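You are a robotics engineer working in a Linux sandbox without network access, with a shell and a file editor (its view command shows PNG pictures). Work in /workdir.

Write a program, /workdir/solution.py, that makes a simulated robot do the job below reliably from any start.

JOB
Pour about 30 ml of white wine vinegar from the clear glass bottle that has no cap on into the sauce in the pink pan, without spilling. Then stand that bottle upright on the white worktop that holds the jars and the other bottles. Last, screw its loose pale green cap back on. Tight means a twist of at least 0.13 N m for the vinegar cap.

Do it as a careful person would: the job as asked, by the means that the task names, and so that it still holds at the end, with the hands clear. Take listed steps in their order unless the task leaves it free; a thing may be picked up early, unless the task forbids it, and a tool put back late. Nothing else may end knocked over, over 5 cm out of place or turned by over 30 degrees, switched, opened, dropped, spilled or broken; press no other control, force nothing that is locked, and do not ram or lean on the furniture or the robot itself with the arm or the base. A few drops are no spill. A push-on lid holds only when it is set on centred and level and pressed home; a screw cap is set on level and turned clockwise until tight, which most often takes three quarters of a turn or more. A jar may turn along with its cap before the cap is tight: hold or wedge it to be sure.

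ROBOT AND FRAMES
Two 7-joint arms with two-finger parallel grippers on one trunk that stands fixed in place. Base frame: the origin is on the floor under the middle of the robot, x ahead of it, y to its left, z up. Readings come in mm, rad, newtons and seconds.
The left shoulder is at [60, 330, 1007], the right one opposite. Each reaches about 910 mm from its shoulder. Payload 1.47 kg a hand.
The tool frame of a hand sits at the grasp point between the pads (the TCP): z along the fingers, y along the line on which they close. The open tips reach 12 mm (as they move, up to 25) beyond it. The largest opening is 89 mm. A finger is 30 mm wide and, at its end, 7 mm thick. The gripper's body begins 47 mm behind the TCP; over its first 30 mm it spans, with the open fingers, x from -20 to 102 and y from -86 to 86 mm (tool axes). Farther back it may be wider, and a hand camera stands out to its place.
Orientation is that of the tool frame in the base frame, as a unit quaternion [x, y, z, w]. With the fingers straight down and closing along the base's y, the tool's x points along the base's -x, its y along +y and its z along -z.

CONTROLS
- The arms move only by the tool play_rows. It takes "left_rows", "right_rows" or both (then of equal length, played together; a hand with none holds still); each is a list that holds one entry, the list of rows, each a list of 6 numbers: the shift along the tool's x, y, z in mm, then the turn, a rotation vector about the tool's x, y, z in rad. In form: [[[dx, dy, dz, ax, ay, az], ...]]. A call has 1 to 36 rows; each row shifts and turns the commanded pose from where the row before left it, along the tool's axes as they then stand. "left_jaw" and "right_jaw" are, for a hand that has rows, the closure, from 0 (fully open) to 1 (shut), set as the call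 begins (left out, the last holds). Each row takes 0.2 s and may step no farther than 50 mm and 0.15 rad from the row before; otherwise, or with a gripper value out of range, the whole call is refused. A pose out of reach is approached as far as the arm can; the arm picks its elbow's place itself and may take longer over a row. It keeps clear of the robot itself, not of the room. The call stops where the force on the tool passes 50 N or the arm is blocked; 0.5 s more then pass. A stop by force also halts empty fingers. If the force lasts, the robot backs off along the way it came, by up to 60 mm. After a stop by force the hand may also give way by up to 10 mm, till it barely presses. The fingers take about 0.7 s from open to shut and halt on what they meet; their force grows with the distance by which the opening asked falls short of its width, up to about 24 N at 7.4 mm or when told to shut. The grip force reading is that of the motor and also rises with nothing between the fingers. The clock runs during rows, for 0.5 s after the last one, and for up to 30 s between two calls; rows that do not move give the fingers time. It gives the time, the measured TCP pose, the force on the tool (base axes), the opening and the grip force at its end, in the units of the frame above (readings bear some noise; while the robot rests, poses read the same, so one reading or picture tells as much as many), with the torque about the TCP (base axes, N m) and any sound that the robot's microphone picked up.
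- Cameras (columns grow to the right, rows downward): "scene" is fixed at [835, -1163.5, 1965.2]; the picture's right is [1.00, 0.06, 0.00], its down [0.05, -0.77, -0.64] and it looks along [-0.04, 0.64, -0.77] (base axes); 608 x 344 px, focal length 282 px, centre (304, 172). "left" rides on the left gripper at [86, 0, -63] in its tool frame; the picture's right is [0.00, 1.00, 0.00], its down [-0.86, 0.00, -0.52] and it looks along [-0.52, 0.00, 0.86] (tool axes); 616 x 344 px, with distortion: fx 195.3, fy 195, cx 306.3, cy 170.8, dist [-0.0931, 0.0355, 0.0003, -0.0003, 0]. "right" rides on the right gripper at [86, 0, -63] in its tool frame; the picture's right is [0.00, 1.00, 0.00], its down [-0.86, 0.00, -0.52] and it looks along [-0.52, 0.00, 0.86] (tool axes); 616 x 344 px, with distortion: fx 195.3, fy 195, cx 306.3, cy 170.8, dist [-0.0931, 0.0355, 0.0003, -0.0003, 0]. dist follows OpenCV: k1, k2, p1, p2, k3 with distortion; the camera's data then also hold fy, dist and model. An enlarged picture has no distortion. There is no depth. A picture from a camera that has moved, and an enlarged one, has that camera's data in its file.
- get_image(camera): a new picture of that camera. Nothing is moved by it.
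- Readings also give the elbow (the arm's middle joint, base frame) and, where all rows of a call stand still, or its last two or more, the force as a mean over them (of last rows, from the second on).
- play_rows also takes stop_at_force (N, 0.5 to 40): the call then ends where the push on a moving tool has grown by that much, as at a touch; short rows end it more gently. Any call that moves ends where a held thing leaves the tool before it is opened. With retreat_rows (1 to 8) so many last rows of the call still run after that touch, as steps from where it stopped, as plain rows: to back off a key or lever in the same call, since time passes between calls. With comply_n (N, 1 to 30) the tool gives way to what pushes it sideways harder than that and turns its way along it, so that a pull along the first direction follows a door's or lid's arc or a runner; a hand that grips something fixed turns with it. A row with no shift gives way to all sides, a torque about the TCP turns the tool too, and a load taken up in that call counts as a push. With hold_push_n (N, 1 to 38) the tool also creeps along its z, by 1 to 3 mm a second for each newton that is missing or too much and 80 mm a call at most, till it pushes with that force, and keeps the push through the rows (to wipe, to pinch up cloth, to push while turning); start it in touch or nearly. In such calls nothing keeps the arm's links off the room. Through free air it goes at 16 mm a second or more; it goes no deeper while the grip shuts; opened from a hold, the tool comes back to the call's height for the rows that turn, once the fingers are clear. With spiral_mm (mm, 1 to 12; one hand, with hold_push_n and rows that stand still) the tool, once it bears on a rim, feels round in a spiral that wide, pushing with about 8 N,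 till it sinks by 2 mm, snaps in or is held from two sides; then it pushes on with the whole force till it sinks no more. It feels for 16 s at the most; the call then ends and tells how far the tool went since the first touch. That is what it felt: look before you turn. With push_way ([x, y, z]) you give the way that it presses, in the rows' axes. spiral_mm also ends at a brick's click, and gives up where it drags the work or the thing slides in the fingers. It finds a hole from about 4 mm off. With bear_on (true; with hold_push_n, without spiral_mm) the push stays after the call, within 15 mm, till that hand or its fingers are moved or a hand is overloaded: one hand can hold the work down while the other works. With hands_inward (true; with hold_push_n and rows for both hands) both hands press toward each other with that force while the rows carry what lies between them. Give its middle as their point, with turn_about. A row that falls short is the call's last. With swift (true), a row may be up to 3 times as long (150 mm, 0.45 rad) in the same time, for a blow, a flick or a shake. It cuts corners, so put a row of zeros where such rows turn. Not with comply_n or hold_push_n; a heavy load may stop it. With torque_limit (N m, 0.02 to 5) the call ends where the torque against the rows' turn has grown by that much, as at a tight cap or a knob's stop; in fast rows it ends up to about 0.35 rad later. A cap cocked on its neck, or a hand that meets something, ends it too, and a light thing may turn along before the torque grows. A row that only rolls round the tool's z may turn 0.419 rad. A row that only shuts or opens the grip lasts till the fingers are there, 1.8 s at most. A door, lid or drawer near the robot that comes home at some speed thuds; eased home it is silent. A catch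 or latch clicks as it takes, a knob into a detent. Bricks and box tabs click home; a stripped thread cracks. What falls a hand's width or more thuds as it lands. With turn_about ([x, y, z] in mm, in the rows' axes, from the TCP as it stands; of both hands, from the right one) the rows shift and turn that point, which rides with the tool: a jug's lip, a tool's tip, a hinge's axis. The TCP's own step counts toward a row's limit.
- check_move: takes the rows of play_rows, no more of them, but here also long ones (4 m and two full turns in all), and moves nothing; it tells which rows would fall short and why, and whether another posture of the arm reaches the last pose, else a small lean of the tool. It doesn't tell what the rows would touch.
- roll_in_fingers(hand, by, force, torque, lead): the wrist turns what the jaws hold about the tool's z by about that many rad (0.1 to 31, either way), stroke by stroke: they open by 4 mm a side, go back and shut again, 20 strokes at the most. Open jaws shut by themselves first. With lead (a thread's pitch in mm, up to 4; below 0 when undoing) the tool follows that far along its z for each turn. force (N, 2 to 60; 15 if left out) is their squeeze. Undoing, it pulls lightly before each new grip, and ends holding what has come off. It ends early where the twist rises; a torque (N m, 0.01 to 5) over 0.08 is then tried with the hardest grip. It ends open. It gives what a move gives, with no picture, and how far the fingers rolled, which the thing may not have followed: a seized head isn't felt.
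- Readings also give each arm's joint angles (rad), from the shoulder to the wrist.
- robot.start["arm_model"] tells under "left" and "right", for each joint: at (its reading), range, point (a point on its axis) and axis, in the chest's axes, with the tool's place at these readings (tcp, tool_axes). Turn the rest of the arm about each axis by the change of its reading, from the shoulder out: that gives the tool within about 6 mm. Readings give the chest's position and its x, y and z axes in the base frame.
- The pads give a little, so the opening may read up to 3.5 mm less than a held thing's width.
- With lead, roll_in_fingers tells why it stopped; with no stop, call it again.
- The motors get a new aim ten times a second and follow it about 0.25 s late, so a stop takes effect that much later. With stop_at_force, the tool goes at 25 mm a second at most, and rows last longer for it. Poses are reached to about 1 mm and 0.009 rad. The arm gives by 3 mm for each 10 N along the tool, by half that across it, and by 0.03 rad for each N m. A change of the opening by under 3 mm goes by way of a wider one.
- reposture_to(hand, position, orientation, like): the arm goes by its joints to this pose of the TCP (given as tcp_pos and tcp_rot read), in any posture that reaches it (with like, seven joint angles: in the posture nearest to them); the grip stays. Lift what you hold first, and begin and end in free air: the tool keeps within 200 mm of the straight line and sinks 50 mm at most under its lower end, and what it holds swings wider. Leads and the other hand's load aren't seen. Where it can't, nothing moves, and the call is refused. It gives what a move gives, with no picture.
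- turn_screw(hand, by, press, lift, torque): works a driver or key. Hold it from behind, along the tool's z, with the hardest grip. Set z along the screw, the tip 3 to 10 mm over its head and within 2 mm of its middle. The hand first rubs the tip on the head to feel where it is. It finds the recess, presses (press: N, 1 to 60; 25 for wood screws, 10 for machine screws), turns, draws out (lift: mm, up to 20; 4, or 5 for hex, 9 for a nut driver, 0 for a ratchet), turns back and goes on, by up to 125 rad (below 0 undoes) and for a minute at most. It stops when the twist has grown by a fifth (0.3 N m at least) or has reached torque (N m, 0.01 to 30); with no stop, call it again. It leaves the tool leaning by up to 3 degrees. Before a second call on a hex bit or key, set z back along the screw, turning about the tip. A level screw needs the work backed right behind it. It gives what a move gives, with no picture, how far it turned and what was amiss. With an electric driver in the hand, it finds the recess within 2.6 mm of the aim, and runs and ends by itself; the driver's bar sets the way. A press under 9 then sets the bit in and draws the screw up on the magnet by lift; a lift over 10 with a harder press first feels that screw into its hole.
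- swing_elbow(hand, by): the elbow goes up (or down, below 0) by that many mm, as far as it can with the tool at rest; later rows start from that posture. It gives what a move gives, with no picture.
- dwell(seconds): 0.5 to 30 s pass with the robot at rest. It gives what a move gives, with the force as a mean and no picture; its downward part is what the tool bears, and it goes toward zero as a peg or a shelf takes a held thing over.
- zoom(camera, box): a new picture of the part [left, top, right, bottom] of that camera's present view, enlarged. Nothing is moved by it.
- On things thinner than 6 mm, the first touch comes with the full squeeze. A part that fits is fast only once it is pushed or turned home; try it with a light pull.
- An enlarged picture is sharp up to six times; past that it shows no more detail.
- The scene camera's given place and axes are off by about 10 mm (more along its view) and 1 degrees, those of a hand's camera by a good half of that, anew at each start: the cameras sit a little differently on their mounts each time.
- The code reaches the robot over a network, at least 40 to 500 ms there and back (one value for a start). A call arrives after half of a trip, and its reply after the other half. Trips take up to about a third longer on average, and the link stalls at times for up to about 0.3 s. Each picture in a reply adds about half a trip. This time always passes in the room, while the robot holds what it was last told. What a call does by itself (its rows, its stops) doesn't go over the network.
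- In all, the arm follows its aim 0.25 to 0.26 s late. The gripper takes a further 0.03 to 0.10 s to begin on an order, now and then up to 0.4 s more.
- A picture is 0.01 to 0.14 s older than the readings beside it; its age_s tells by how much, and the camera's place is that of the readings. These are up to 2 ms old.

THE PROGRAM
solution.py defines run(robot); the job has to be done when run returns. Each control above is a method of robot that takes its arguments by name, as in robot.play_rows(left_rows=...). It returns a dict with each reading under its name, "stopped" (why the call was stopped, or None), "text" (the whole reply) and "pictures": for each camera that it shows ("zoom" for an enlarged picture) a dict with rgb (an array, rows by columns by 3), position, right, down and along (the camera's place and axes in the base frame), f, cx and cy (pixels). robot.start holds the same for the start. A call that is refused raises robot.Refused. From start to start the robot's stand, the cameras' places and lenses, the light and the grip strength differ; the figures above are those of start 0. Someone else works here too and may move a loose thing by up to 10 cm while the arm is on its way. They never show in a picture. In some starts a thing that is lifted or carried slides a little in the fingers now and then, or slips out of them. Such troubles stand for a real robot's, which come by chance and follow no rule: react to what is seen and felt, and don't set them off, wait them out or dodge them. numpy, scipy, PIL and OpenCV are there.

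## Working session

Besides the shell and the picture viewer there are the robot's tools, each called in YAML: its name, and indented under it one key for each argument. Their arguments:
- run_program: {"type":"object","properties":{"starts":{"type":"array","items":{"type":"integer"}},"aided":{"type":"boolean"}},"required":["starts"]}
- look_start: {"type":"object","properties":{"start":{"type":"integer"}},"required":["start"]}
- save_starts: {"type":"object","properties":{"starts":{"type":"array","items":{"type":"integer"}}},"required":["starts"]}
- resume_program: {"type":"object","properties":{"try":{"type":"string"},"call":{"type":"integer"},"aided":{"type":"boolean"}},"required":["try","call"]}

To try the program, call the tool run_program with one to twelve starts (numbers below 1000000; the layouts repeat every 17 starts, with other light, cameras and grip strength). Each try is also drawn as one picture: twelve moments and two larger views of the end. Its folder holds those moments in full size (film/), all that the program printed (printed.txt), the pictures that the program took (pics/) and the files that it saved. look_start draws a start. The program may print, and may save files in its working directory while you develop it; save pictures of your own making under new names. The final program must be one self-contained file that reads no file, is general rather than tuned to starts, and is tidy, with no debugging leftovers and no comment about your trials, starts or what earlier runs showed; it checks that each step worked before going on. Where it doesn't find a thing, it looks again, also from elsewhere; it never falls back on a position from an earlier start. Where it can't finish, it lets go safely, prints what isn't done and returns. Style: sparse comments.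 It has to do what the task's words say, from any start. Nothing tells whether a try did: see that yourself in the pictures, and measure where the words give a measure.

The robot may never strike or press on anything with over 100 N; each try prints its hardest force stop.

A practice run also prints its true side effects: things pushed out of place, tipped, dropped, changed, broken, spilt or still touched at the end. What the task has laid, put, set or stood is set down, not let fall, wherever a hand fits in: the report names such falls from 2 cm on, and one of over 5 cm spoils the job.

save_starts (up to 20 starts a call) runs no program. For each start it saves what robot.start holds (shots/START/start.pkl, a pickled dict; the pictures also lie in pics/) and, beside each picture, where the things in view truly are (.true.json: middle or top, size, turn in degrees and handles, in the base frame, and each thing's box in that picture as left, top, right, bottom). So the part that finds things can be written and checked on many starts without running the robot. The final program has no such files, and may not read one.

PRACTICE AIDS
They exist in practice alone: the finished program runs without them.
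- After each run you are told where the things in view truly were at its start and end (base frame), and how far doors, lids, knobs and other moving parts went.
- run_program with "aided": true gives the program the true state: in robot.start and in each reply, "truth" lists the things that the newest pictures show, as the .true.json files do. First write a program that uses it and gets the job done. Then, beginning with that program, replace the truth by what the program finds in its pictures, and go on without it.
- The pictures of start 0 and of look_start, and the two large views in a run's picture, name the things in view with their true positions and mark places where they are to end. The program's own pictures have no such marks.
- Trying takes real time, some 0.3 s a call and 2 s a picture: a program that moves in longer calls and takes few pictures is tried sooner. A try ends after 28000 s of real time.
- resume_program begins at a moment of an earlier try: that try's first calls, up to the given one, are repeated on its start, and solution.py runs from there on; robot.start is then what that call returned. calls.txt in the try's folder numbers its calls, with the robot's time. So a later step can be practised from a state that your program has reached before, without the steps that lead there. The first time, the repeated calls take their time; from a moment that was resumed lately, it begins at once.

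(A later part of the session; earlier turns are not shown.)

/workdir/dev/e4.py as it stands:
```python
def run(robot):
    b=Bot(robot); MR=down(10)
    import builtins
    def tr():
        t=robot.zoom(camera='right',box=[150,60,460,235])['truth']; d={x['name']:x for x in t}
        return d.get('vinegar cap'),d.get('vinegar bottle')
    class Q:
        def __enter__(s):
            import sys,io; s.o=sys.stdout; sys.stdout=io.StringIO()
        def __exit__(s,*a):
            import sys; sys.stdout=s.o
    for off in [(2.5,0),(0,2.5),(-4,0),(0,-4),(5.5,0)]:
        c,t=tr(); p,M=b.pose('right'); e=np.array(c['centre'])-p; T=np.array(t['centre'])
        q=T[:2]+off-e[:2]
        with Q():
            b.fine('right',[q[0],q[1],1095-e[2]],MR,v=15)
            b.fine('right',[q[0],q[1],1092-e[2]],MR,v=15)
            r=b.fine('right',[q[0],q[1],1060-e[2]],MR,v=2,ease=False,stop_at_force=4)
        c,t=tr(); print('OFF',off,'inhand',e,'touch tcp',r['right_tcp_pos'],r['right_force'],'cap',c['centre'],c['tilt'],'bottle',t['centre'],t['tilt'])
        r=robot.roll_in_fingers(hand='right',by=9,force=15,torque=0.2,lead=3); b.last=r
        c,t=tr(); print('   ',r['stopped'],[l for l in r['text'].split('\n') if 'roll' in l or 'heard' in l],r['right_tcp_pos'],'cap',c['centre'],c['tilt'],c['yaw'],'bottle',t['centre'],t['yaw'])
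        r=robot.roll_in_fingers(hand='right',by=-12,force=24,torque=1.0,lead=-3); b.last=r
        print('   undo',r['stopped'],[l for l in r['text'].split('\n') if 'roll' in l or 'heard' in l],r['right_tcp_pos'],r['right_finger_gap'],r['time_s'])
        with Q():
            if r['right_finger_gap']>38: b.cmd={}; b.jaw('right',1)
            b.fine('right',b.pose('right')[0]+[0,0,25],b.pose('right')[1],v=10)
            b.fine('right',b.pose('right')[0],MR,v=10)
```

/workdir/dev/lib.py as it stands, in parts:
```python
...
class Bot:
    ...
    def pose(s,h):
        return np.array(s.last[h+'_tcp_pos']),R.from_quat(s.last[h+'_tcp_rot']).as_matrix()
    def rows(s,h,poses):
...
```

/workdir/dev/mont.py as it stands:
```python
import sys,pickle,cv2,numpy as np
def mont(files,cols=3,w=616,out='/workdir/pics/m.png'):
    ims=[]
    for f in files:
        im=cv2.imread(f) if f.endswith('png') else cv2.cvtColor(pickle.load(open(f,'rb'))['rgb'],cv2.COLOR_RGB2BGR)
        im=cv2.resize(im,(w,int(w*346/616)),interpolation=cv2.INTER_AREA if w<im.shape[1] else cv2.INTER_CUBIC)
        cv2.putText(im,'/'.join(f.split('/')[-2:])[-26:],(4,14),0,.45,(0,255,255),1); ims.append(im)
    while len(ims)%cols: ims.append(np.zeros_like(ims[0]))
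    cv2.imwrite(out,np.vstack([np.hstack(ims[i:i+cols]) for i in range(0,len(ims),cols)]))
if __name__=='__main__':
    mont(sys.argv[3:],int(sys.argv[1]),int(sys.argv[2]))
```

```bash
cd /workdir; python3 dev/mont.py 5 370 runs/008_start3/s{89.7,91,92,93,94.5}.pkl runs/008_start3/lev{89.7,91,92,93,94.5}.pkl runs/008_start3/q{89.7,91,92,93,94.5}.pkl
```

```text
(no output)
```

View /workdir/pics/m.png

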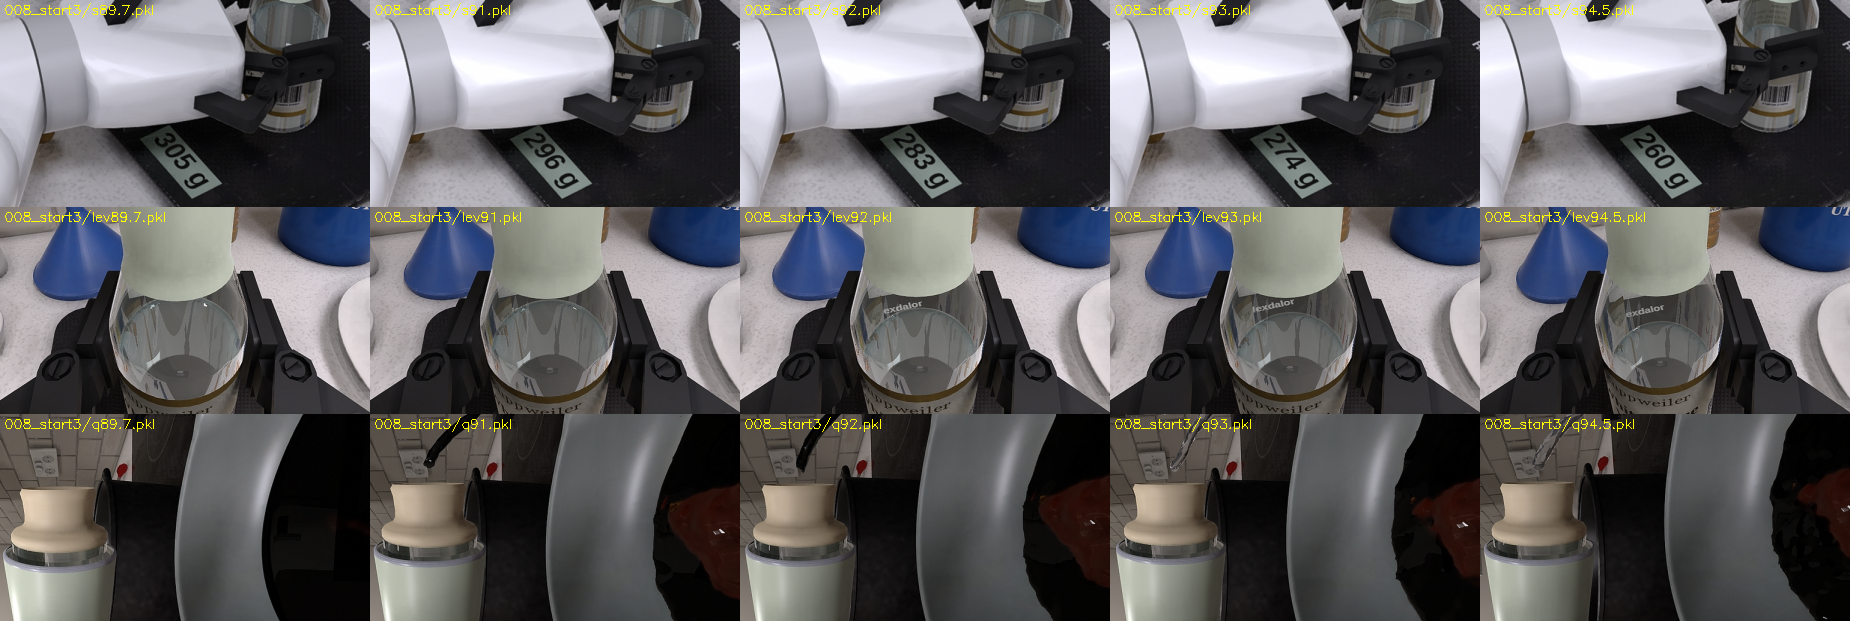

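```bash
cd /workdir; cat > dev/col.py <<'E'
import pickle,json,numpy as np,cv2
np.set_printoptions(precision=2,suppress=True,linewidth=200)
def proj(c,P):
    d=np.array(P)-c['position']; x=np.array([d@c['right'],d@c['down']])/(d@c['along']); r2=x@x
    k=c.get('dist') or [0,0]
    return x*(1+k[0]*r2+k[1]*r2*r2)*c['f']+[c['cx'],c['cy']]
tiles=[]
for s in range(17):
    S=pickle.load(open(f'shots/{s}/start.pkl','rb'))
    row=[]
    for cam,name in (('left','vinegar bottle'),('right','vinegar bottle'),('right','vinegar cap'),('left','saute pan')):
        T={t['name']:t for t in json.load(open(f'shots/{s}/pics/000_{cam}.true.json'))['things']}
        c=S['pictures'][cam]
        if name not in T: row.append(np.zeros((104,104,3),np.uint8)); continue
        P=np.array(T[name]['centre'])+{'vinegar bottle':[0,0,40],'saute pan':[69,-73,0]}.get(name,[0,0,0])
        u=proj(c,P); k=60 if name=='saute pan' else 30
        row.append(cv2.resize(cv2.getRectSubPix(c['rgb'],(2*k,2*k),tuple(map(float,u))),(104,104),interpolation=cv2.INTER_CUBIC))
    tiles.append(np.vstack(row))
cv2.imwrite('pics/m.png',np.hstack(tiles)[:,:,::-1])
print(S['pictures']['left'].keys())
E
python3 dev/col.py
```

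```text
Traceback (most recent call last):
  File "/workdir/dev/col.py", line 16, in <module>
    u=proj(c,P); k=60 if name=='saute pan' else 30
  File "/workdir/dev/col.py", line 5, in proj
    k=c.get('dist') or [0,0]
      ^^^^^^^^^^^^^^^^^^^^^^
ValueError: The truth value of an array with more than one element is ambiguous. Use a.any() or a.all()
```

View /workdir/pics/m.png

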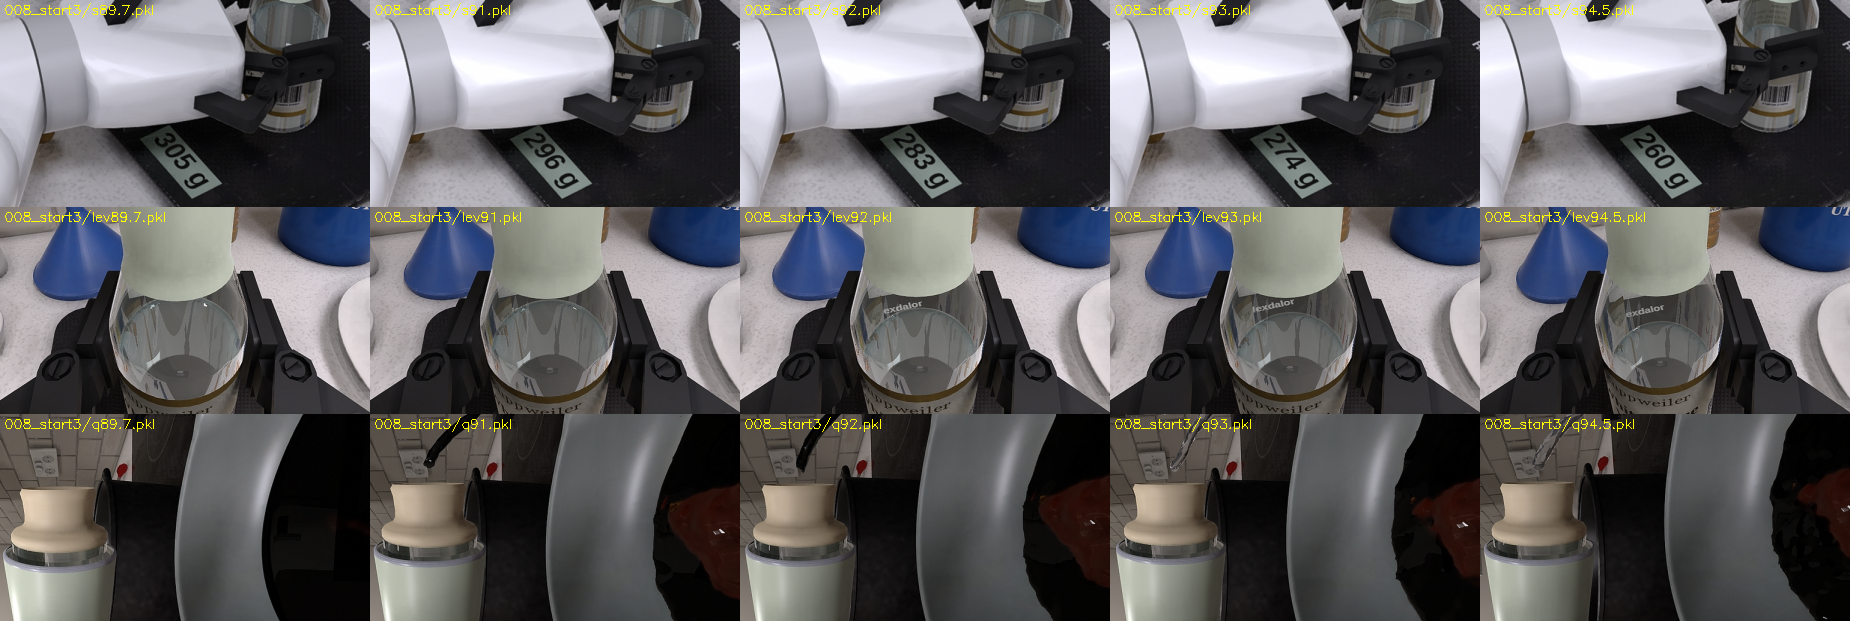

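```bash
cd /workdir; sed -i "s/k=c.get('dist') or \[0,0\]/k=c.get('dist',[0,0])/" dev/col.py; python3 dev/col.py
```

```text
dict_keys(['position', 'right', 'down', 'along', 'f', 'cx', 'cy', 'fy', 'dist', 'model', 'age_s', 'rgb'])
```

View /workdir/pics/m.png

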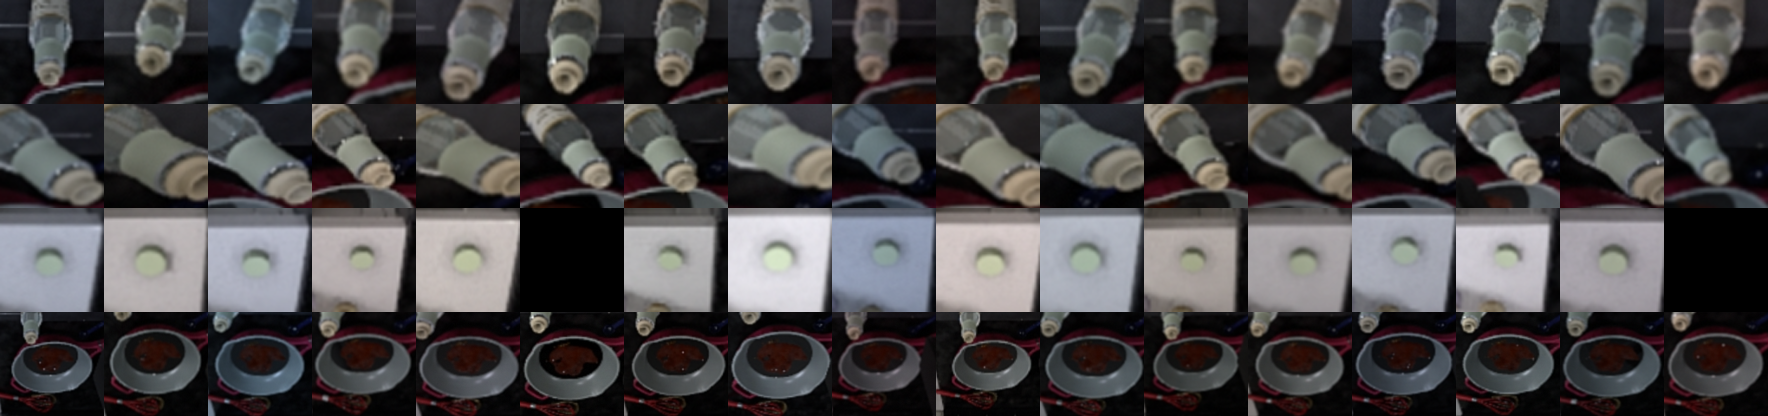

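```bash
cd /workdir; cat > dev/col2.py <<'E'
exec(open('dev/col.py').read().split('tiles=[]')[0])
def ch(v): v=np.log(np.array(v,float)+1e-3); return np.array([v[0]-v[2],v[1]-(v[0]+v[2])/2])
def at(c,P,k=1):
    u=proj(c,P).round().astype(int)
    if not(k<=u[0]<610 and k<=u[1]<290): return np.full(3,np.nan)
    return np.median(c['rgb'][u[1]-k:u[1]+k+1,u[0]-k:u[0]+k+1].reshape(-1,3),axis=0)
out={}
for s in range(17):
    S=pickle.load(open(f'shots/{s}/start.pkl','rb'))
    T={t['name']:t for cam in('left','right','scene') for t in json.load(open(f'shots/{s}/pics/000_{cam}.true.json'))['things']}
    B=np.array(T['vinegar bottle']['centre']); C=B+[138,-222,-72]
    for cam in('left','right'):
        c=S['pictures'][cam]; rgb=c['rgb'].astype(float)
        w=np.median(rgb[315:340,240:380].reshape(-1,3),axis=0)
        def best(P,key,r=7):
            u=proj(c,P).round().astype(int); p=cv2.blur(rgb,(3,3))[max(u[1]-r,0):u[1]+r,max(u[0]-r,0):u[0]+r].reshape(-1,3)
            if not len(p): return np.full(3,np.nan)
            q=p/w; sc=key(q); return p[np.argsort(sc)[-8:]].mean(0)
        g=lambda q:q[:,1]-(q[:,0]+q[:,2])/2
        d=dict(sleeve=best(B+[0,0,48],g),spout=best(B+[0,0,78],lambda q:q[:,0]-q[:,2]),cap=best(C,g),top=at(c,C+[20,-50,-16],4),pan=at(c,B+[360,73,-35],2),sauce=at(c,B+[243,73,-73],2))
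        print(s,cam[0],w,ch(w),' '.join(f'{k} {ch(v)-ch(w)} {v.mean()/w.mean():.2f}' for k,v in d.items()))
E
python3 dev/col2.py
```

```text
0 l [ 9.  8. 10.] [-0.11 -0.17] sleeve [0.01 0.24] 13.14 spout [0.38 0.02] 8.65 cap [0.08 0.27] 18.57 top [-0.02  0.14] 19.81 pan [-0.12  0.18] 9.52 sauce [2.41 0.03] 2.04
0 r [85. 88. 92.] [-0.08 -0.  ] sleeve [-0.01  0.07] 1.41 spout [0.18 0.03] 1.43 cap [0.05 0.1 ] 1.85 top [-0.04 -0.03] 2.00 pan [-0.16 -0.03] 0.14 sauce [ 1.74 -0.26] 0.24
1 l [122. 124. 128.] [-0.05 -0.01] sleeve [0.25 0.06] 0.96 spout [0.27 0.06] 0.87 cap [0.1  0.12] 1.45 top [0.01 0.  ] 1.54 pan [-0.06  0.04] 0.68 sauce [ 2.06 -0.15] 0.17
1 r [79. 76. 69.] [0.14 0.03] sleeve [-0.06  0.05] 1.46 spout [0.19 0.02] 1.23 cap [-0.02  0.08] 2.27 top [-0.11 -0.05] 2.42 pan [ 0.09 -0.02] 0.12 sauce [ 2.02 -0.15] 0.27
2 l [ 9.  9. 13.] [-0.37 -0.18] sleeve [0.18 0.24] 13.27 spout [0.31 0.22] 13.83 cap [0.2 0.3] 17.76 top [0.11 0.18] 18.81 pan [-0.01  0.22] 8.97 sauce [ 1.91 -0.08] 2.13
2 r [90.  91.  92.5] [-0.03 -0.  ] sleeve [-0.03  0.07] 1.40 spout [0.17 0.02] 1.41 cap [0.02 0.1 ] 1.88 top [-0.07 -0.03] 2.03 pan [-0.05 -0.04] 0.14 sauce [ 1.73 -0.29] 0.24
3 l [23. 22. 22.] [ 0.04 -0.02] sleeve [-0.   0.1] 4.47 spout [ 0.7  -0.63] 1.88 cap [0.02 0.12] 7.27 top [-0.07 -0.  ] 7.87 pan [-0.14  0.04] 3.73 sauce [ 1.99 -0.22] 0.97
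3 r [108. 102. 100.] [ 0.08 -0.02] sleeve [-0.01  0.08] 1.36 spout [0.2  0.04] 1.33 cap [0.06 0.12] 1.63 top [-0.03 -0.  ] 1.73 pan [0.17 0.03] 0.08 sauce [ 1.85 -0.12] 0.23
4 l [7. 5. 5.] [ 0.34 -0.17] sleeve [-0.33  0.2 ] 21.66 spout [-0.03  0.2 ] 12.32 cap [-0.28  0.24] 31.55 top [-0.37  0.12] 33.00 pan [-0.44  0.15] 15.00 sauce [ 1.55 -0.15] 3.88
4 r [90. 83. 75.] [0.18 0.01] sleeve [-0.07  0.07] 1.48 spout [0.15 0.03] 1.34 cap [-0.03  0.1 ] 2.19 top [-0.13 -0.02] 2.32 pan [-0.19  0.02] 1.04 sauce [ 1.9  -0.13] 0.28
5 l [8. 6. 6.] [ 0.29 -0.14] sleeve [-0.2   0.21] 22.25 spout [0.07 0.21] 11.06 cap [-0.18  0.26] 25.96 top [-0.28  0.14] 27.45 pan [-0.36  0.18] 12.30 sauce [2.13 0.03] 3.05
5 r [88. 85. 82.] [0.07 0.  ] sleeve [-0.06  0.07] 1.81 spout [ 0.22 -0.03] 1.04 cap [0.01 0.1 ] 2.01 top [-0.09 -0.02] 2.15 pan [-0.03  0.02] 0.31 sauce [ 0.62 -0.18] 0.26
6 l [9. 7. 7.] [ 0.25 -0.13] sleeve [-0.14  0.17] 18.18 spout [0.15 0.18] 7.93 cap [-0.14  0.23] 21.78 top [-0.24  0.11] 23.09 pan [-0.31  0.15] 9.74 sauce [ 1.72 -0.17] 2.65
6 r [86. 84. 81.] [0.06 0.01] sleeve [-0.04  0.07] 1.63 spout [0.18 0.04] 1.46 cap [0.04 0.11] 2.01 top [-0.07 -0.01] 2.18 pan [ 0.09 -0.08] 0.08 sauce [ 1.89 -0.21] 0.24
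7 l [90. 90. 93.] [-0.03 -0.02] sleeve [0.01 0.09] 1.26 spout [0.22 0.05] 1.27 cap [0.06 0.12] 2.04 top [-0.04 -0.  ] 2.16 pan [-0.12  0.04] 1.03 sauce [ 2.13 -0.19] 0.25
7 r [111. 108. 104.] [0.07 0.01] sleeve [-0.04  0.07] 1.34 spout [0.16 0.03] 1.24 cap [0.  0.1] 2.00 top [-0.09 -0.02] 2.10 pan [-0.01 -0.03] 0.16 sauce [ 1.2  -0.23] 0.34
8 l [90. 80. 83.] [ 0.08 -0.08] sleeve [0.02 0.11] 0.94 spout [ 0.95 -1.33] 0.33 cap [0.07 0.13] 1.79 top [-0.02  0.01] 0.91 pan [-0.11  0.04] 0.89 sauce [ 1.66 -0.26] 0.23
8 r [ 88.  95. 110.] [-0.22 -0.04] sleeve [0.02 0.09] 1.18 spout [0.23 0.05] 1.09 cap [0.1  0.12] 1.56 top [ 0.01 -0.  ] 1.68 pan [-0.11 -0.01] 0.18 sauce [-0.03 -0.09] 0.08
9 l [24.  21.5 21. ] [ 0.13 -0.04] sleeve [-0.07  0.12] 5.72 spout [ 0.53 -0.34] 2.09 cap [-0.03  0.15] 8.29 top [-0.12  0.03] 8.90 pan [-0.18  0.08] 3.92 sauce [ 1.9  -0.13] 0.99
9 r [103.  96.  88.] [0.16 0.01] sleeve [-0.05  0.06] 1.41 spout [0.17 0.03] 1.26 cap [-0.    0.09] 1.97 top [-0.09 -0.04] 2.10 pan [ 0.08 -0.04] 0.13 sauce [ 2.   -0.11] 0.26
10 l [6. 5. 5.] [ 0.18 -0.09] sleeve [-0.22  0.17] 21.45 spout [0.08 0.15] 12.77 cap [-0.16  0.2 ] 31.75 top [-0.25  0.08] 34.38 pan [-0.33  0.11] 15.81 sauce [ 1.59 -0.1 ] 3.88
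10 r [91. 93. 95.] [-0.04  0.  ] sleeve [-0.02  0.07] 1.28 spout [0.2  0.04] 1.14 cap [0.05 0.11] 1.82 top [-0.05 -0.02] 1.94 pan [-0.14  0.02] 0.89 sauce [ 1.5  -0.26] 0.25
11 l [85. 82. 79.] [0.07 0.  ] sleeve [-0.01  0.08] 1.49 spout [ 0.61 -0.4 ] 0.51 cap [0.04 0.11] 1.88 top [ 0.01 -0.04] 0.15 pan [-0.13  0.03] 0.85 sauce [ 2.01 -0.16] 0.23
11 r [62. 61. 55.] [0.12 0.04] sleeve [-0.03  0.04] 2.33 spout [ 0.18 -0.01] 2.24 cap [0.05 0.07] 2.61 top [-0.05 -0.05] 2.83 pan [-0.07 -0.02] 0.66 sauce [ 0.29 -0.09] 0.37
12 l [9. 7. 6.] [ 0.41 -0.05] sleeve [-0.32  0.12] 16.36 spout [-0.05  0.1 ] 7.27 cap [-0.28  0.15] 23.33 top [-0.37  0.03] 24.36 pan [-0.44  0.05] 11.95 sauce [ 1.63 -0.2 ] 2.95
12 r [87. 83. 78.] [0.11 0.01] sleeve [-0.06  0.06] 1.46 spout [0.15 0.02] 1.44 cap [-0.01  0.09] 1.88 top [-0.1  -0.03] 2.00 pan [-0.04 -0.04] 0.19 sauce [ 0.7  -0.19] 0.15
13 l [ 95.  99. 109.] [-0.14 -0.03] sleeve [0.05 0.08] 1.08 spout [0.24 0.04] 1.20 cap [0.11 0.12] 1.62 top [ 0.01 -0.01] 1.74 pan [-0.1   0.02] 0.76 sauce [ 1.98 -0.29] 0.18
13 r [87. 86. 87.] [ 0.   -0.01] sleeve [-0.05  0.08] 1.42 spout [0.16 0.04] 1.31 cap [0.01 0.11] 1.88 top [-0.08 -0.01] 2.03 pan [-0.09 -0.03] 0.25 sauce [-0.11 -0.04] 0.11
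14 l [8. 7. 7.] [ 0.13 -0.07] sleeve [-0.13  0.14] 19.01 spout [0.15 0.14] 11.90 cap [-0.09  0.18] 23.52 top [-0.18  0.06] 25.77 pan [-0.26  0.09] 10.73 sauce [ 1.59 -0.17] 3.09
14 r [102.  97.  95.] [ 0.07 -0.01] sleeve [-0.07  0.08] 1.69 spout [0.14 0.04] 1.56 cap [0.   0.11] 1.89 top [-0.09 -0.01] 2.07 pan [-0.07  0.01] 0.31 sauce [-0.03 -0.05] 0.24
15 l [7. 7. 8.] [-0.13 -0.07] sleeve [0.08 0.15] 14.81 spout [0.25 0.1 ] 17.02 cap [0.13 0.18] 20.49 top [0.04 0.05] 22.50 pan [-0.07  0.09] 9.95 sauce [ 1.85 -0.17] 2.68
15 r [69.  67.5 66. ] [0.04 0.  ] sleeve [-0.03  0.06] 1.88 spout [0.17 0.01] 1.87 cap [0.04 0.09] 2.35 top [-0.06 -0.03] 2.48 pan [-0.1  -0.08] 0.28 sauce [-0.1  -0.08] 0.28
16 l [12. 10. 10.] [ 0.18 -0.09] sleeve [-0.1   0.14] 10.93 spout [0.19 0.11] 7.94 cap [-0.05  0.17] 15.16 top [-0.14  0.05] 16.19 pan [-0.22  0.08] 6.97 sauce [ 2.01 -0.13] 1.94
16 r [83. 86. 90.] [-0.08 -0.  ] sleeve [-0.01  0.08] 1.38 spout [0.18 0.04] 1.42 cap [0.05 0.12] 1.83 top [-0.04 -0.01] 1.93 pan [-0.06 -0.02] 0.25 sauce [ 0.55 -0.23] 0.14
```

```bash
cd /workdir; cat > dev/v0.py <<'E'
import pickle,json,numpy as np,cv2,sys
np.set_printoptions(precision=2,suppress=True,linewidth=200)
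def white_of(rgb):
    x=cv2.GaussianBlur(rgb[:280].astype(np.float32),(0,0),1.5); v=x.mean(2)
    flat=cv2.dilate(v,np.ones((7,7)))-cv2.erode(v,np.ones((7,7)))<.1*v
    ok=flat&(x.max(2)<250)
    lvl=np.sort(v[ok])[-1500]
    return np.median(x[ok&(v>.9*lvl)],axis=0)
def tints(rgb,white,s=1.0):
    x=cv2.GaussianBlur(rgb.astype(np.float32),(0,0),s)/white
    r,g,b=np.log(x+.05).transpose(2,0,1)
    return r-b,g-(r+b)/2,x.mean(2)
def ld(s,t): return pickle.load(open(f'/workdir/runs/006_start{s}/{t}.pkl','rb'))
def startpic(s,cam): return pickle.load(open(f'/workdir/shots/{s}/start.pkl','rb'))['pictures'][cam]
if __name__=='__main__':
    for s in range(17):
        print(s,[ (w.round(),np.log([w[0]/w[2],w[1]/np.sqrt(w[0]*w[2])]).round(2).tolist()) for w in [white_of(startpic(s,c)['rgb']) for c in('left','right')]])
    ims=[]
    for s,t in [(2,'l1'),(2,'l9'),(2,'w2left'),(2,'k1'),(6,'c3'),(6,'v1right')]:
        p=ld(s,t); w=white_of(startpic(s,p['cam'])['rgb']); wa,gr,v=tints(p['rgb'],w)
        f=lambda a,k:cv2.applyColorMap(np.clip(128+a*k,0,255).astype(np.uint8),cv2.COLORMAP_JET)
        ims.append(np.hstack([np.clip(p['rgb']/w*200,0,255).astype(np.uint8)[:,:,::-1],f(gr,1000),f(wa,400)]))
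    cv2.imwrite('pics/m.png',cv2.resize(np.vstack(ims),None,fx=.85,fy=.85,interpolation=cv2.INTER_AREA))
E
python3 dev/v0.py
```

```text
0 [(array([196., 204., 221.], dtype=float32), [-0.11999999731779099, -0.019999999552965164]), (array([192., 198., 217.], dtype=float32), [-0.12999999523162842, -0.029999999329447746])]
1 [(array([220., 223., 229.], dtype=float32), [-0.03999999910593033, -0.009999999776482582]), (array([210., 204., 206.], dtype=float32), [0.019999999552965164, -0.019999999552965164])]
2 [(array([179., 203., 232.], dtype=float32), [-0.25999999046325684, -0.0]), (array([212., 216., 235.], dtype=float32), [-0.10000000149011612, -0.029999999329447746])]
3 [(array([199., 197., 205.], dtype=float32), [-0.029999999329447746, -0.019999999552965164]), (array([214., 206., 208.], dtype=float32), [0.029999999329447746, -0.029999999329447746])]
4 [(array([200., 195., 208.], dtype=float32), [-0.03999999910593033, -0.03999999910593033]), (array([223., 214., 211.], dtype=float32), [0.05999999865889549, -0.009999999776482582])]
5 [(array([215., 213., 214.], dtype=float32), [0.0, -0.009999999776482582]), (array([215., 213., 220.], dtype=float32), [-0.019999999552965164, -0.019999999552965164])]
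6 [(array([210., 205., 208.], dtype=float32), [0.009999999776482582, -0.019999999552965164]), (array([219., 218., 221.], dtype=float32), [-0.009999999776482582, -0.009999999776482582])]
7 [(array([211., 213., 226.], dtype=float32), [-0.07000000029802322, -0.019999999552965164]), (array([227., 225., 232.], dtype=float32), [-0.019999999552965164, -0.019999999552965164])]
8 [(array([192., 174., 182.], dtype=float32), [0.05000000074505806, -0.07000000029802322]), (array([170., 183., 211.], dtype=float32), [-0.2199999988079071, -0.029999999329447746])]
9 [(array([231., 227., 228.], dtype=float32), [0.009999999776482582, -0.009999999776482582]), (array([239., 226., 225.], dtype=float32), [0.05999999865889549, -0.029999999329447746])]
10 [(array([187., 192., 201.], dtype=float32), [-0.07000000029802322, -0.009999999776482582]), (array([195., 201., 214.], dtype=float32), [-0.09000000357627869, -0.019999999552965164])]
11 [(array([195., 192., 192.], dtype=float32), [0.019999999552965164, -0.009999999776482582]), (array([203., 195., 192.], dtype=float32), [0.05999999865889549, -0.009999999776482582])]
12 [(array([207., 200., 201.], dtype=float32), [0.029999999329447746, -0.019999999552965164]), (array([197., 192., 196.], dtype=float32), [0.0, -0.019999999552965164])]
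13 [(array([194., 199., 219.], dtype=float32), [-0.11999999731779099, -0.029999999329447746]), (array([199., 203., 217.], dtype=float32), [-0.07999999821186066, -0.019999999552965164])]
14 [(array([215., 219., 225.], dtype=float32), [-0.05000000074505806, -0.009999999776482582]), (array([211., 208., 216.], dtype=float32), [-0.019999999552965164, -0.029999999329447746])]
15 [(array([172., 178., 190.], dtype=float32), [-0.10000000149011612, -0.009999999776482582]), (array([187., 182., 190.], dtype=float32), [-0.019999999552965164, -0.03999999910593033])]
16 [(array([208., 196., 200.], dtype=float32), [0.03999999910593033, -0.03999999910593033]), (array([188., 197., 212.], dtype=float32), [-0.11999999731779099, -0.019999999552965164])]
```

View /workdir/pics/m.png

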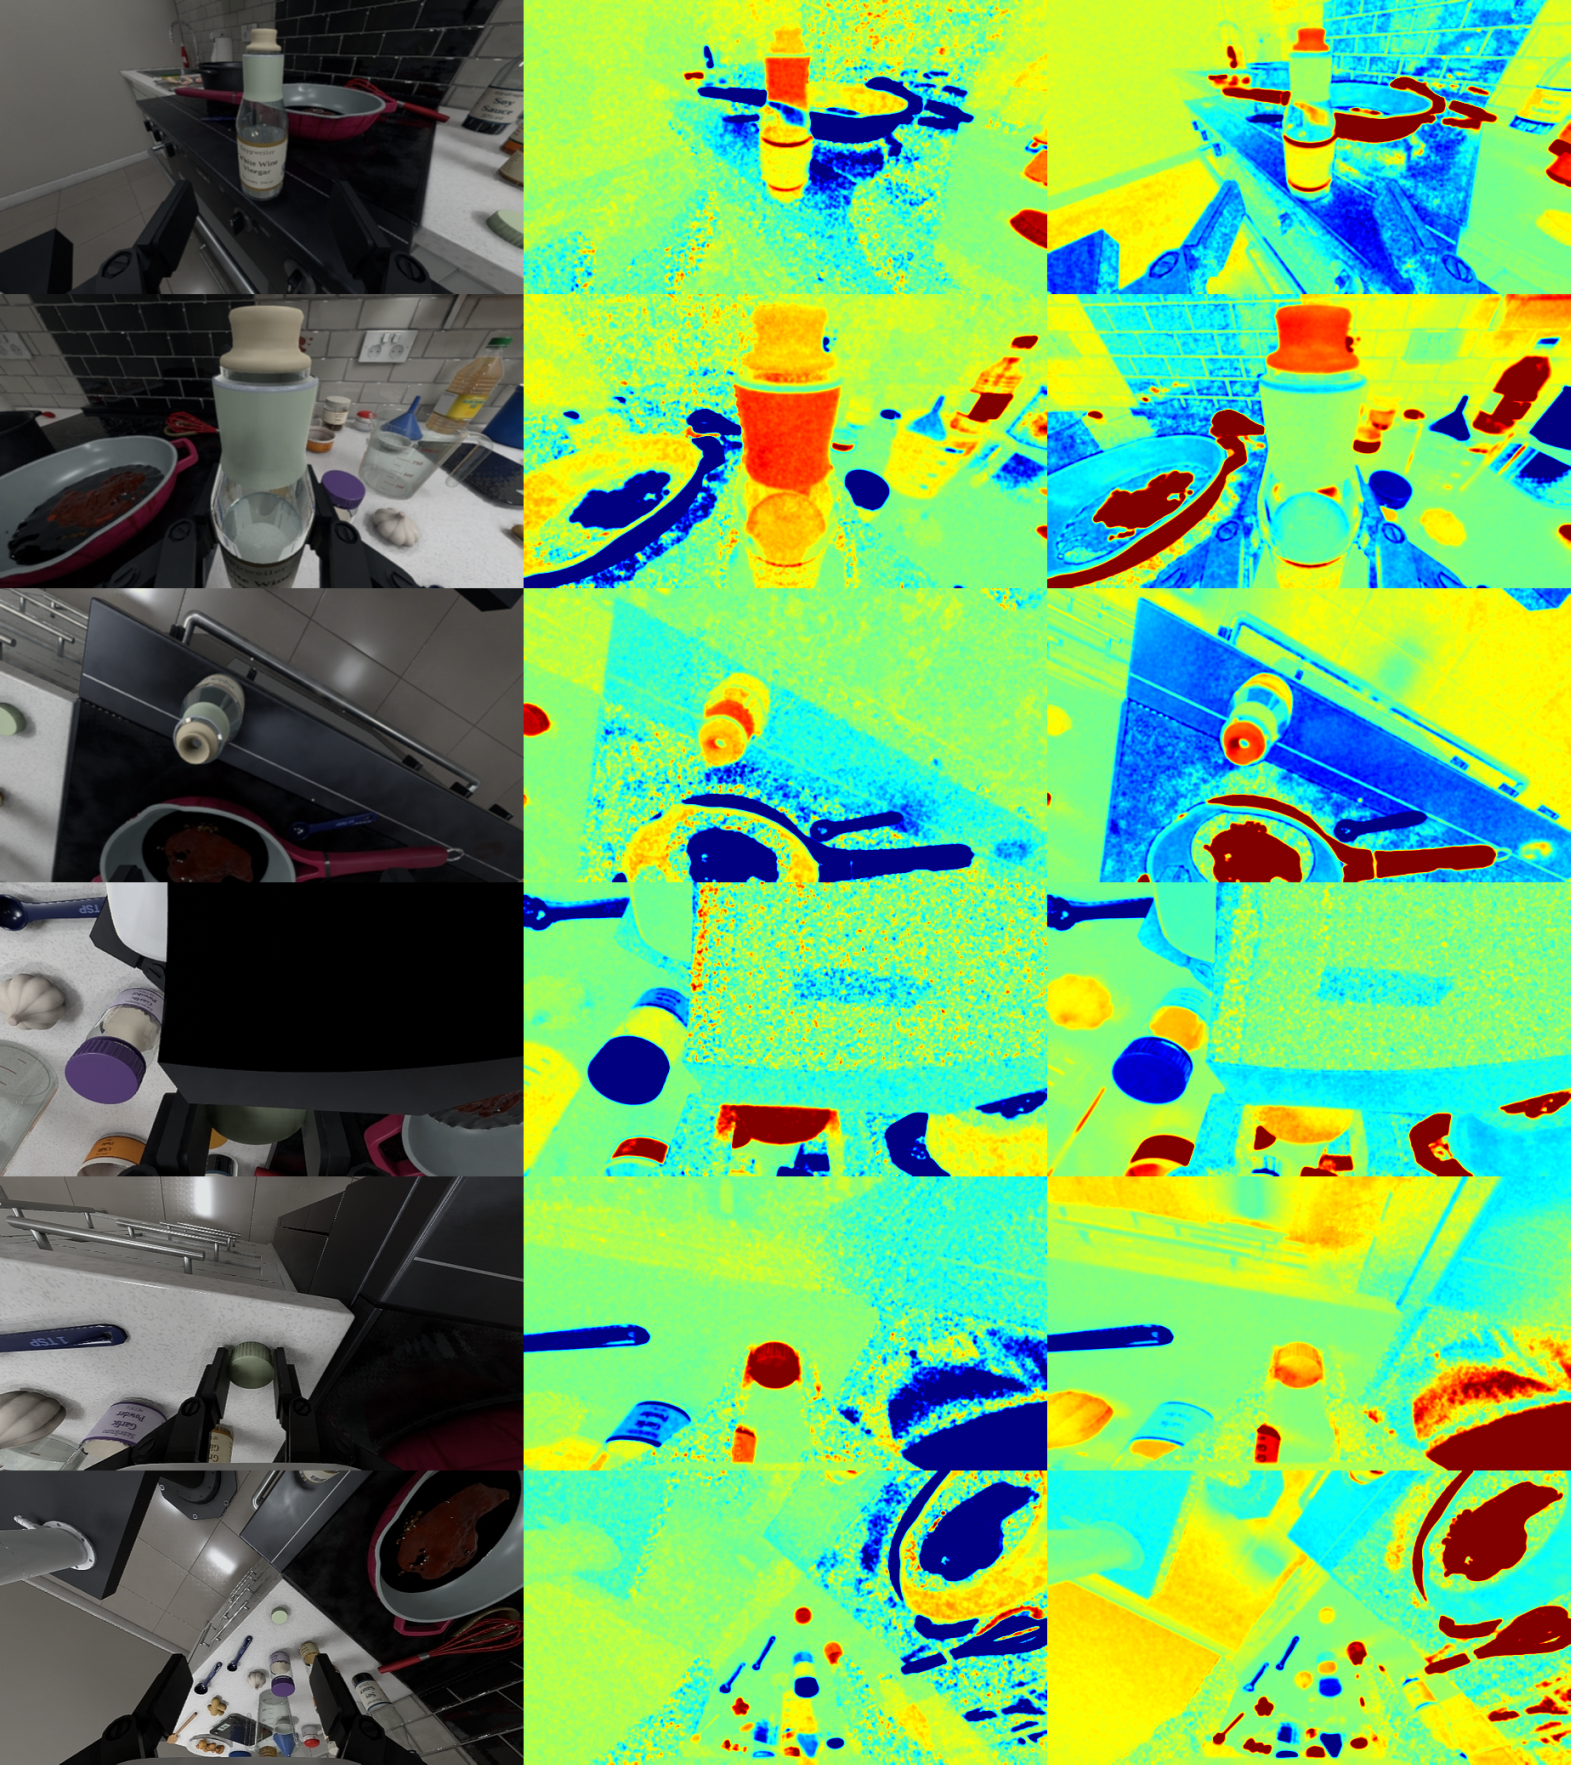

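```bash
cd /workdir; cat > dev/v1.py <<'E'
from v0 import *
from scipy.spatial.transform import Rotation as R
from scipy.optimize import least_squares
W={}
def view(s,t):
    p=ld(s,t); cam=p['cam']
    if (s,cam) not in W: W[s,cam]=white_of(startpic(s,cam)['rgb'])
    p['tint']=tints(p['rgb'],W[s,cam]); p['T']={x['name']:x for x in p['truth']}
    p['p']=np.array(p['reading'][cam+'_tcp_pos']); p['M']=R.from_quat(p['reading'][cam+'_tcp_rot']).as_matrix()
    return p
def rays(p,px,mount=np.zeros(6)):
    x=(px-[p['cx'],p['cy']])/p['f']; d=x[:,:1]*p['right']+x[:,1:]*p['down']+p['along']
    d=R.from_rotvec(p['M']@mount[3:]/1000).apply(d/np.linalg.norm(d,axis=1)[:,None])
    return p['position']+p['M']@mount[:3],d
def edge(m):
    m=cv2.morphologyEx(m.astype(np.uint8),cv2.MORPH_OPEN,np.ones((3,3)))
    cs=[c[:,0] for c in cv2.findContours(m,cv2.RETR_EXTERNAL,cv2.CHAIN_APPROX_NONE)[0] if len(c)>20]
    return np.vstack(cs).astype(float) if cs else np.zeros((0,2))
sleeve=lambda w,g,v:(g>.055)&(g<.2)&(abs(w-.03)<.1)&(v>.2)
spout=lambda w,g,v:(w>.15)&(w<.45)&(g>.015)&(g<.12)&(v>.2)
capm=lambda w,g,v:(g>.07)&(g<.3)&(abs(w-.12)<.14)&(v>.06)
if __name__=='__main__':
    import matplotlib; matplotlib.use('Agg'); import matplotlib.pyplot as plt
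    f,ax=plt.subplots(1,6,figsize=(18,7))
    for a,(s,t) in zip(ax,[(1,'l1'),(1,'l2'),(6,'l1'),(6,'l2'),(2,'l1'),(2,'l2')]):
        p=view(s,t); B=np.array(p['T']['vinegar bottle']['centre'])-[0,0,83]
        for m,c in((sleeve,'g'),(spout,'r')):
            o,d=rays(p,edge(m(*p['tint']))); k=((B-o)[:2]@d[:,:2].T)/(d[:,:2]**2).sum(1); X=o+k[:,None]*d-B
            y=np.cross(d[:,:2]/np.linalg.norm(d[:,:2],axis=1)[:,None],X[:,:2]); a.plot(y,X[:,2],c+'.',ms=2)
        a.set_xlim(-30,30); a.set_ylim(90,180); a.set_aspect(1); a.grid(); a.set_title(f'{s}{t}')
    plt.tight_layout(); plt.savefig('/workdir/pics/m.png',dpi=90)
E
cd dev; python3 -W ignore v1.py
```

```text
Traceback (most recent call last):
  File "/workdir/dev/v1.py", line 23, in <module>
    import matplotlib; matplotlib.use('Agg'); import matplotlib.pyplot as plt
    ^^^^^^^^^^^^^^^^^
ModuleNotFoundError: No module named 'matplotlib'
```

View /workdir/pics/m.png

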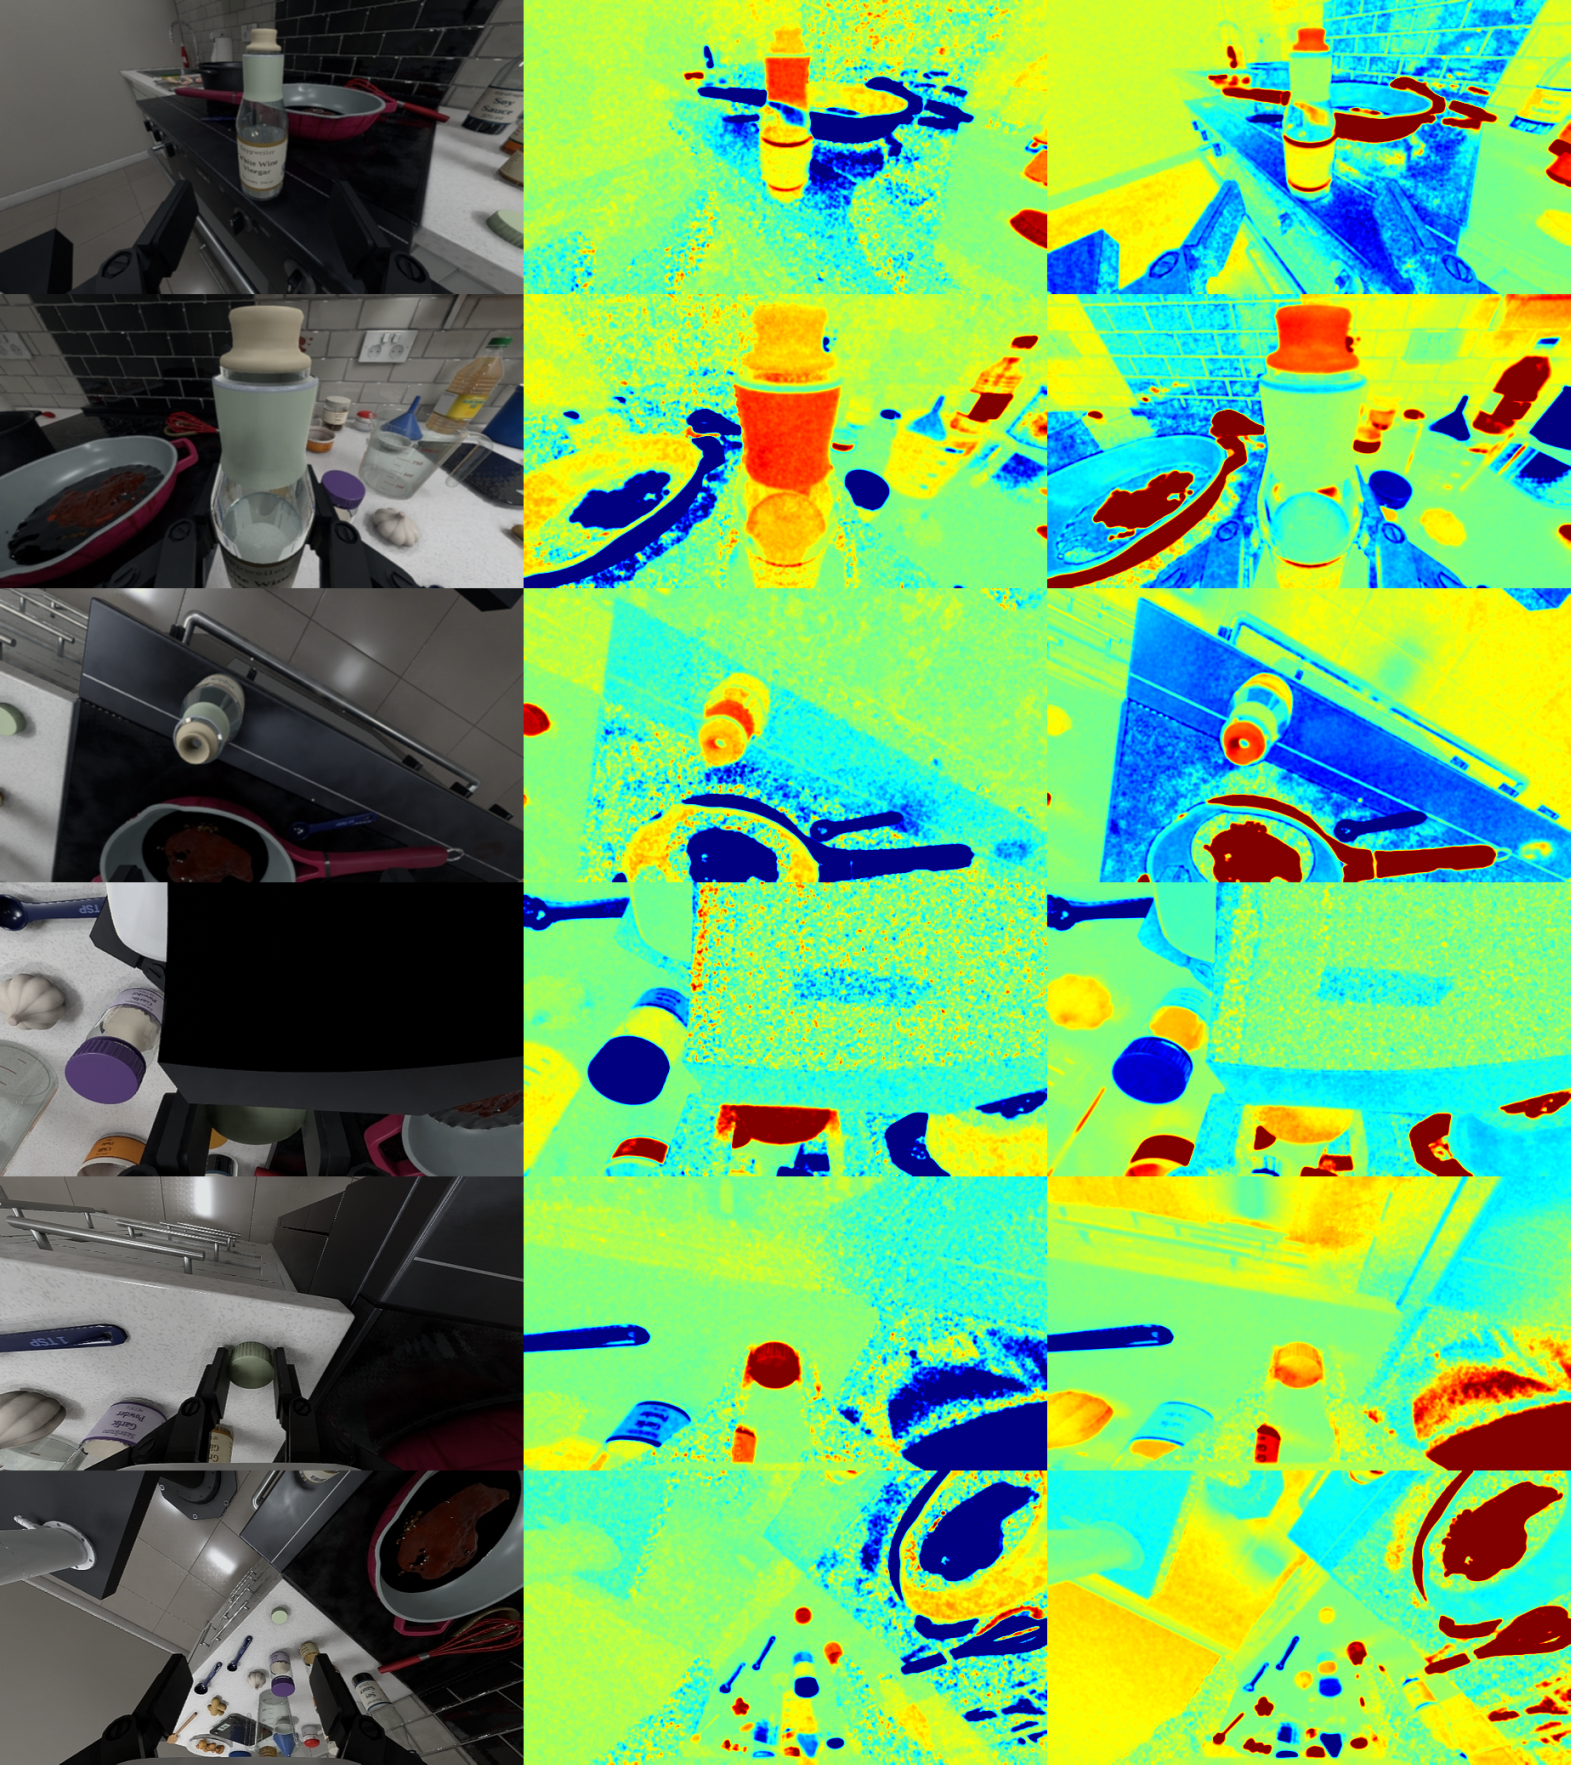

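```bash
cd /workdir/dev; python3 - <<'E'
s=open('v1.py').read().split("if __name__")[0]
s+='''if __name__=='__main__':
    ims=[]
    for s,t in [(1,'l1'),(1,'l2'),(6,'l1'),(6,'l2')]:
        p=view(s,t); B=np.array(p['T']['vinegar bottle']['centre'])-[0,0,83]; im=np.full((540,300,3),255,np.uint8)
        for z in range(90,180,10): cv2.line(im,(0,(180-z)*6),(300,(180-z)*6),(200,200,200)); cv2.putText(im,str(z),(0,(180-z)*6),0,.4,(0,0,0))
        for y in range(-20,21,5): cv2.line(im,(150+y*6,0),(150+y*6,540),(200,200,200))
        for m,c in((sleeve,(0,128,0)),(spout,(0,0,255))):
            o,d=rays(p,edge(m(*p['tint']))); k=((B-o)[:2]@d[:,:2].T)/(d[:,:2]**2).sum(1); X=o+k[:,None]*d-B
            y=np.cross(d[:,:2]/np.linalg.norm(d[:,:2],axis=1)[:,None],X[:,:2])
            for a,b in zip(y,X[:,2]): cv2.circle(im,(int(150+a*6),int((180-b)*6)),1,c,-1)
        ims.append(im)
    cv2.imwrite('/workdir/pics/m.png',np.hstack(ims))
'''
open('v1.py','w').write(s)
E
rm /workdir/pics/m.png; python3 -W ignore v1.py
```

```text
(no output)
```

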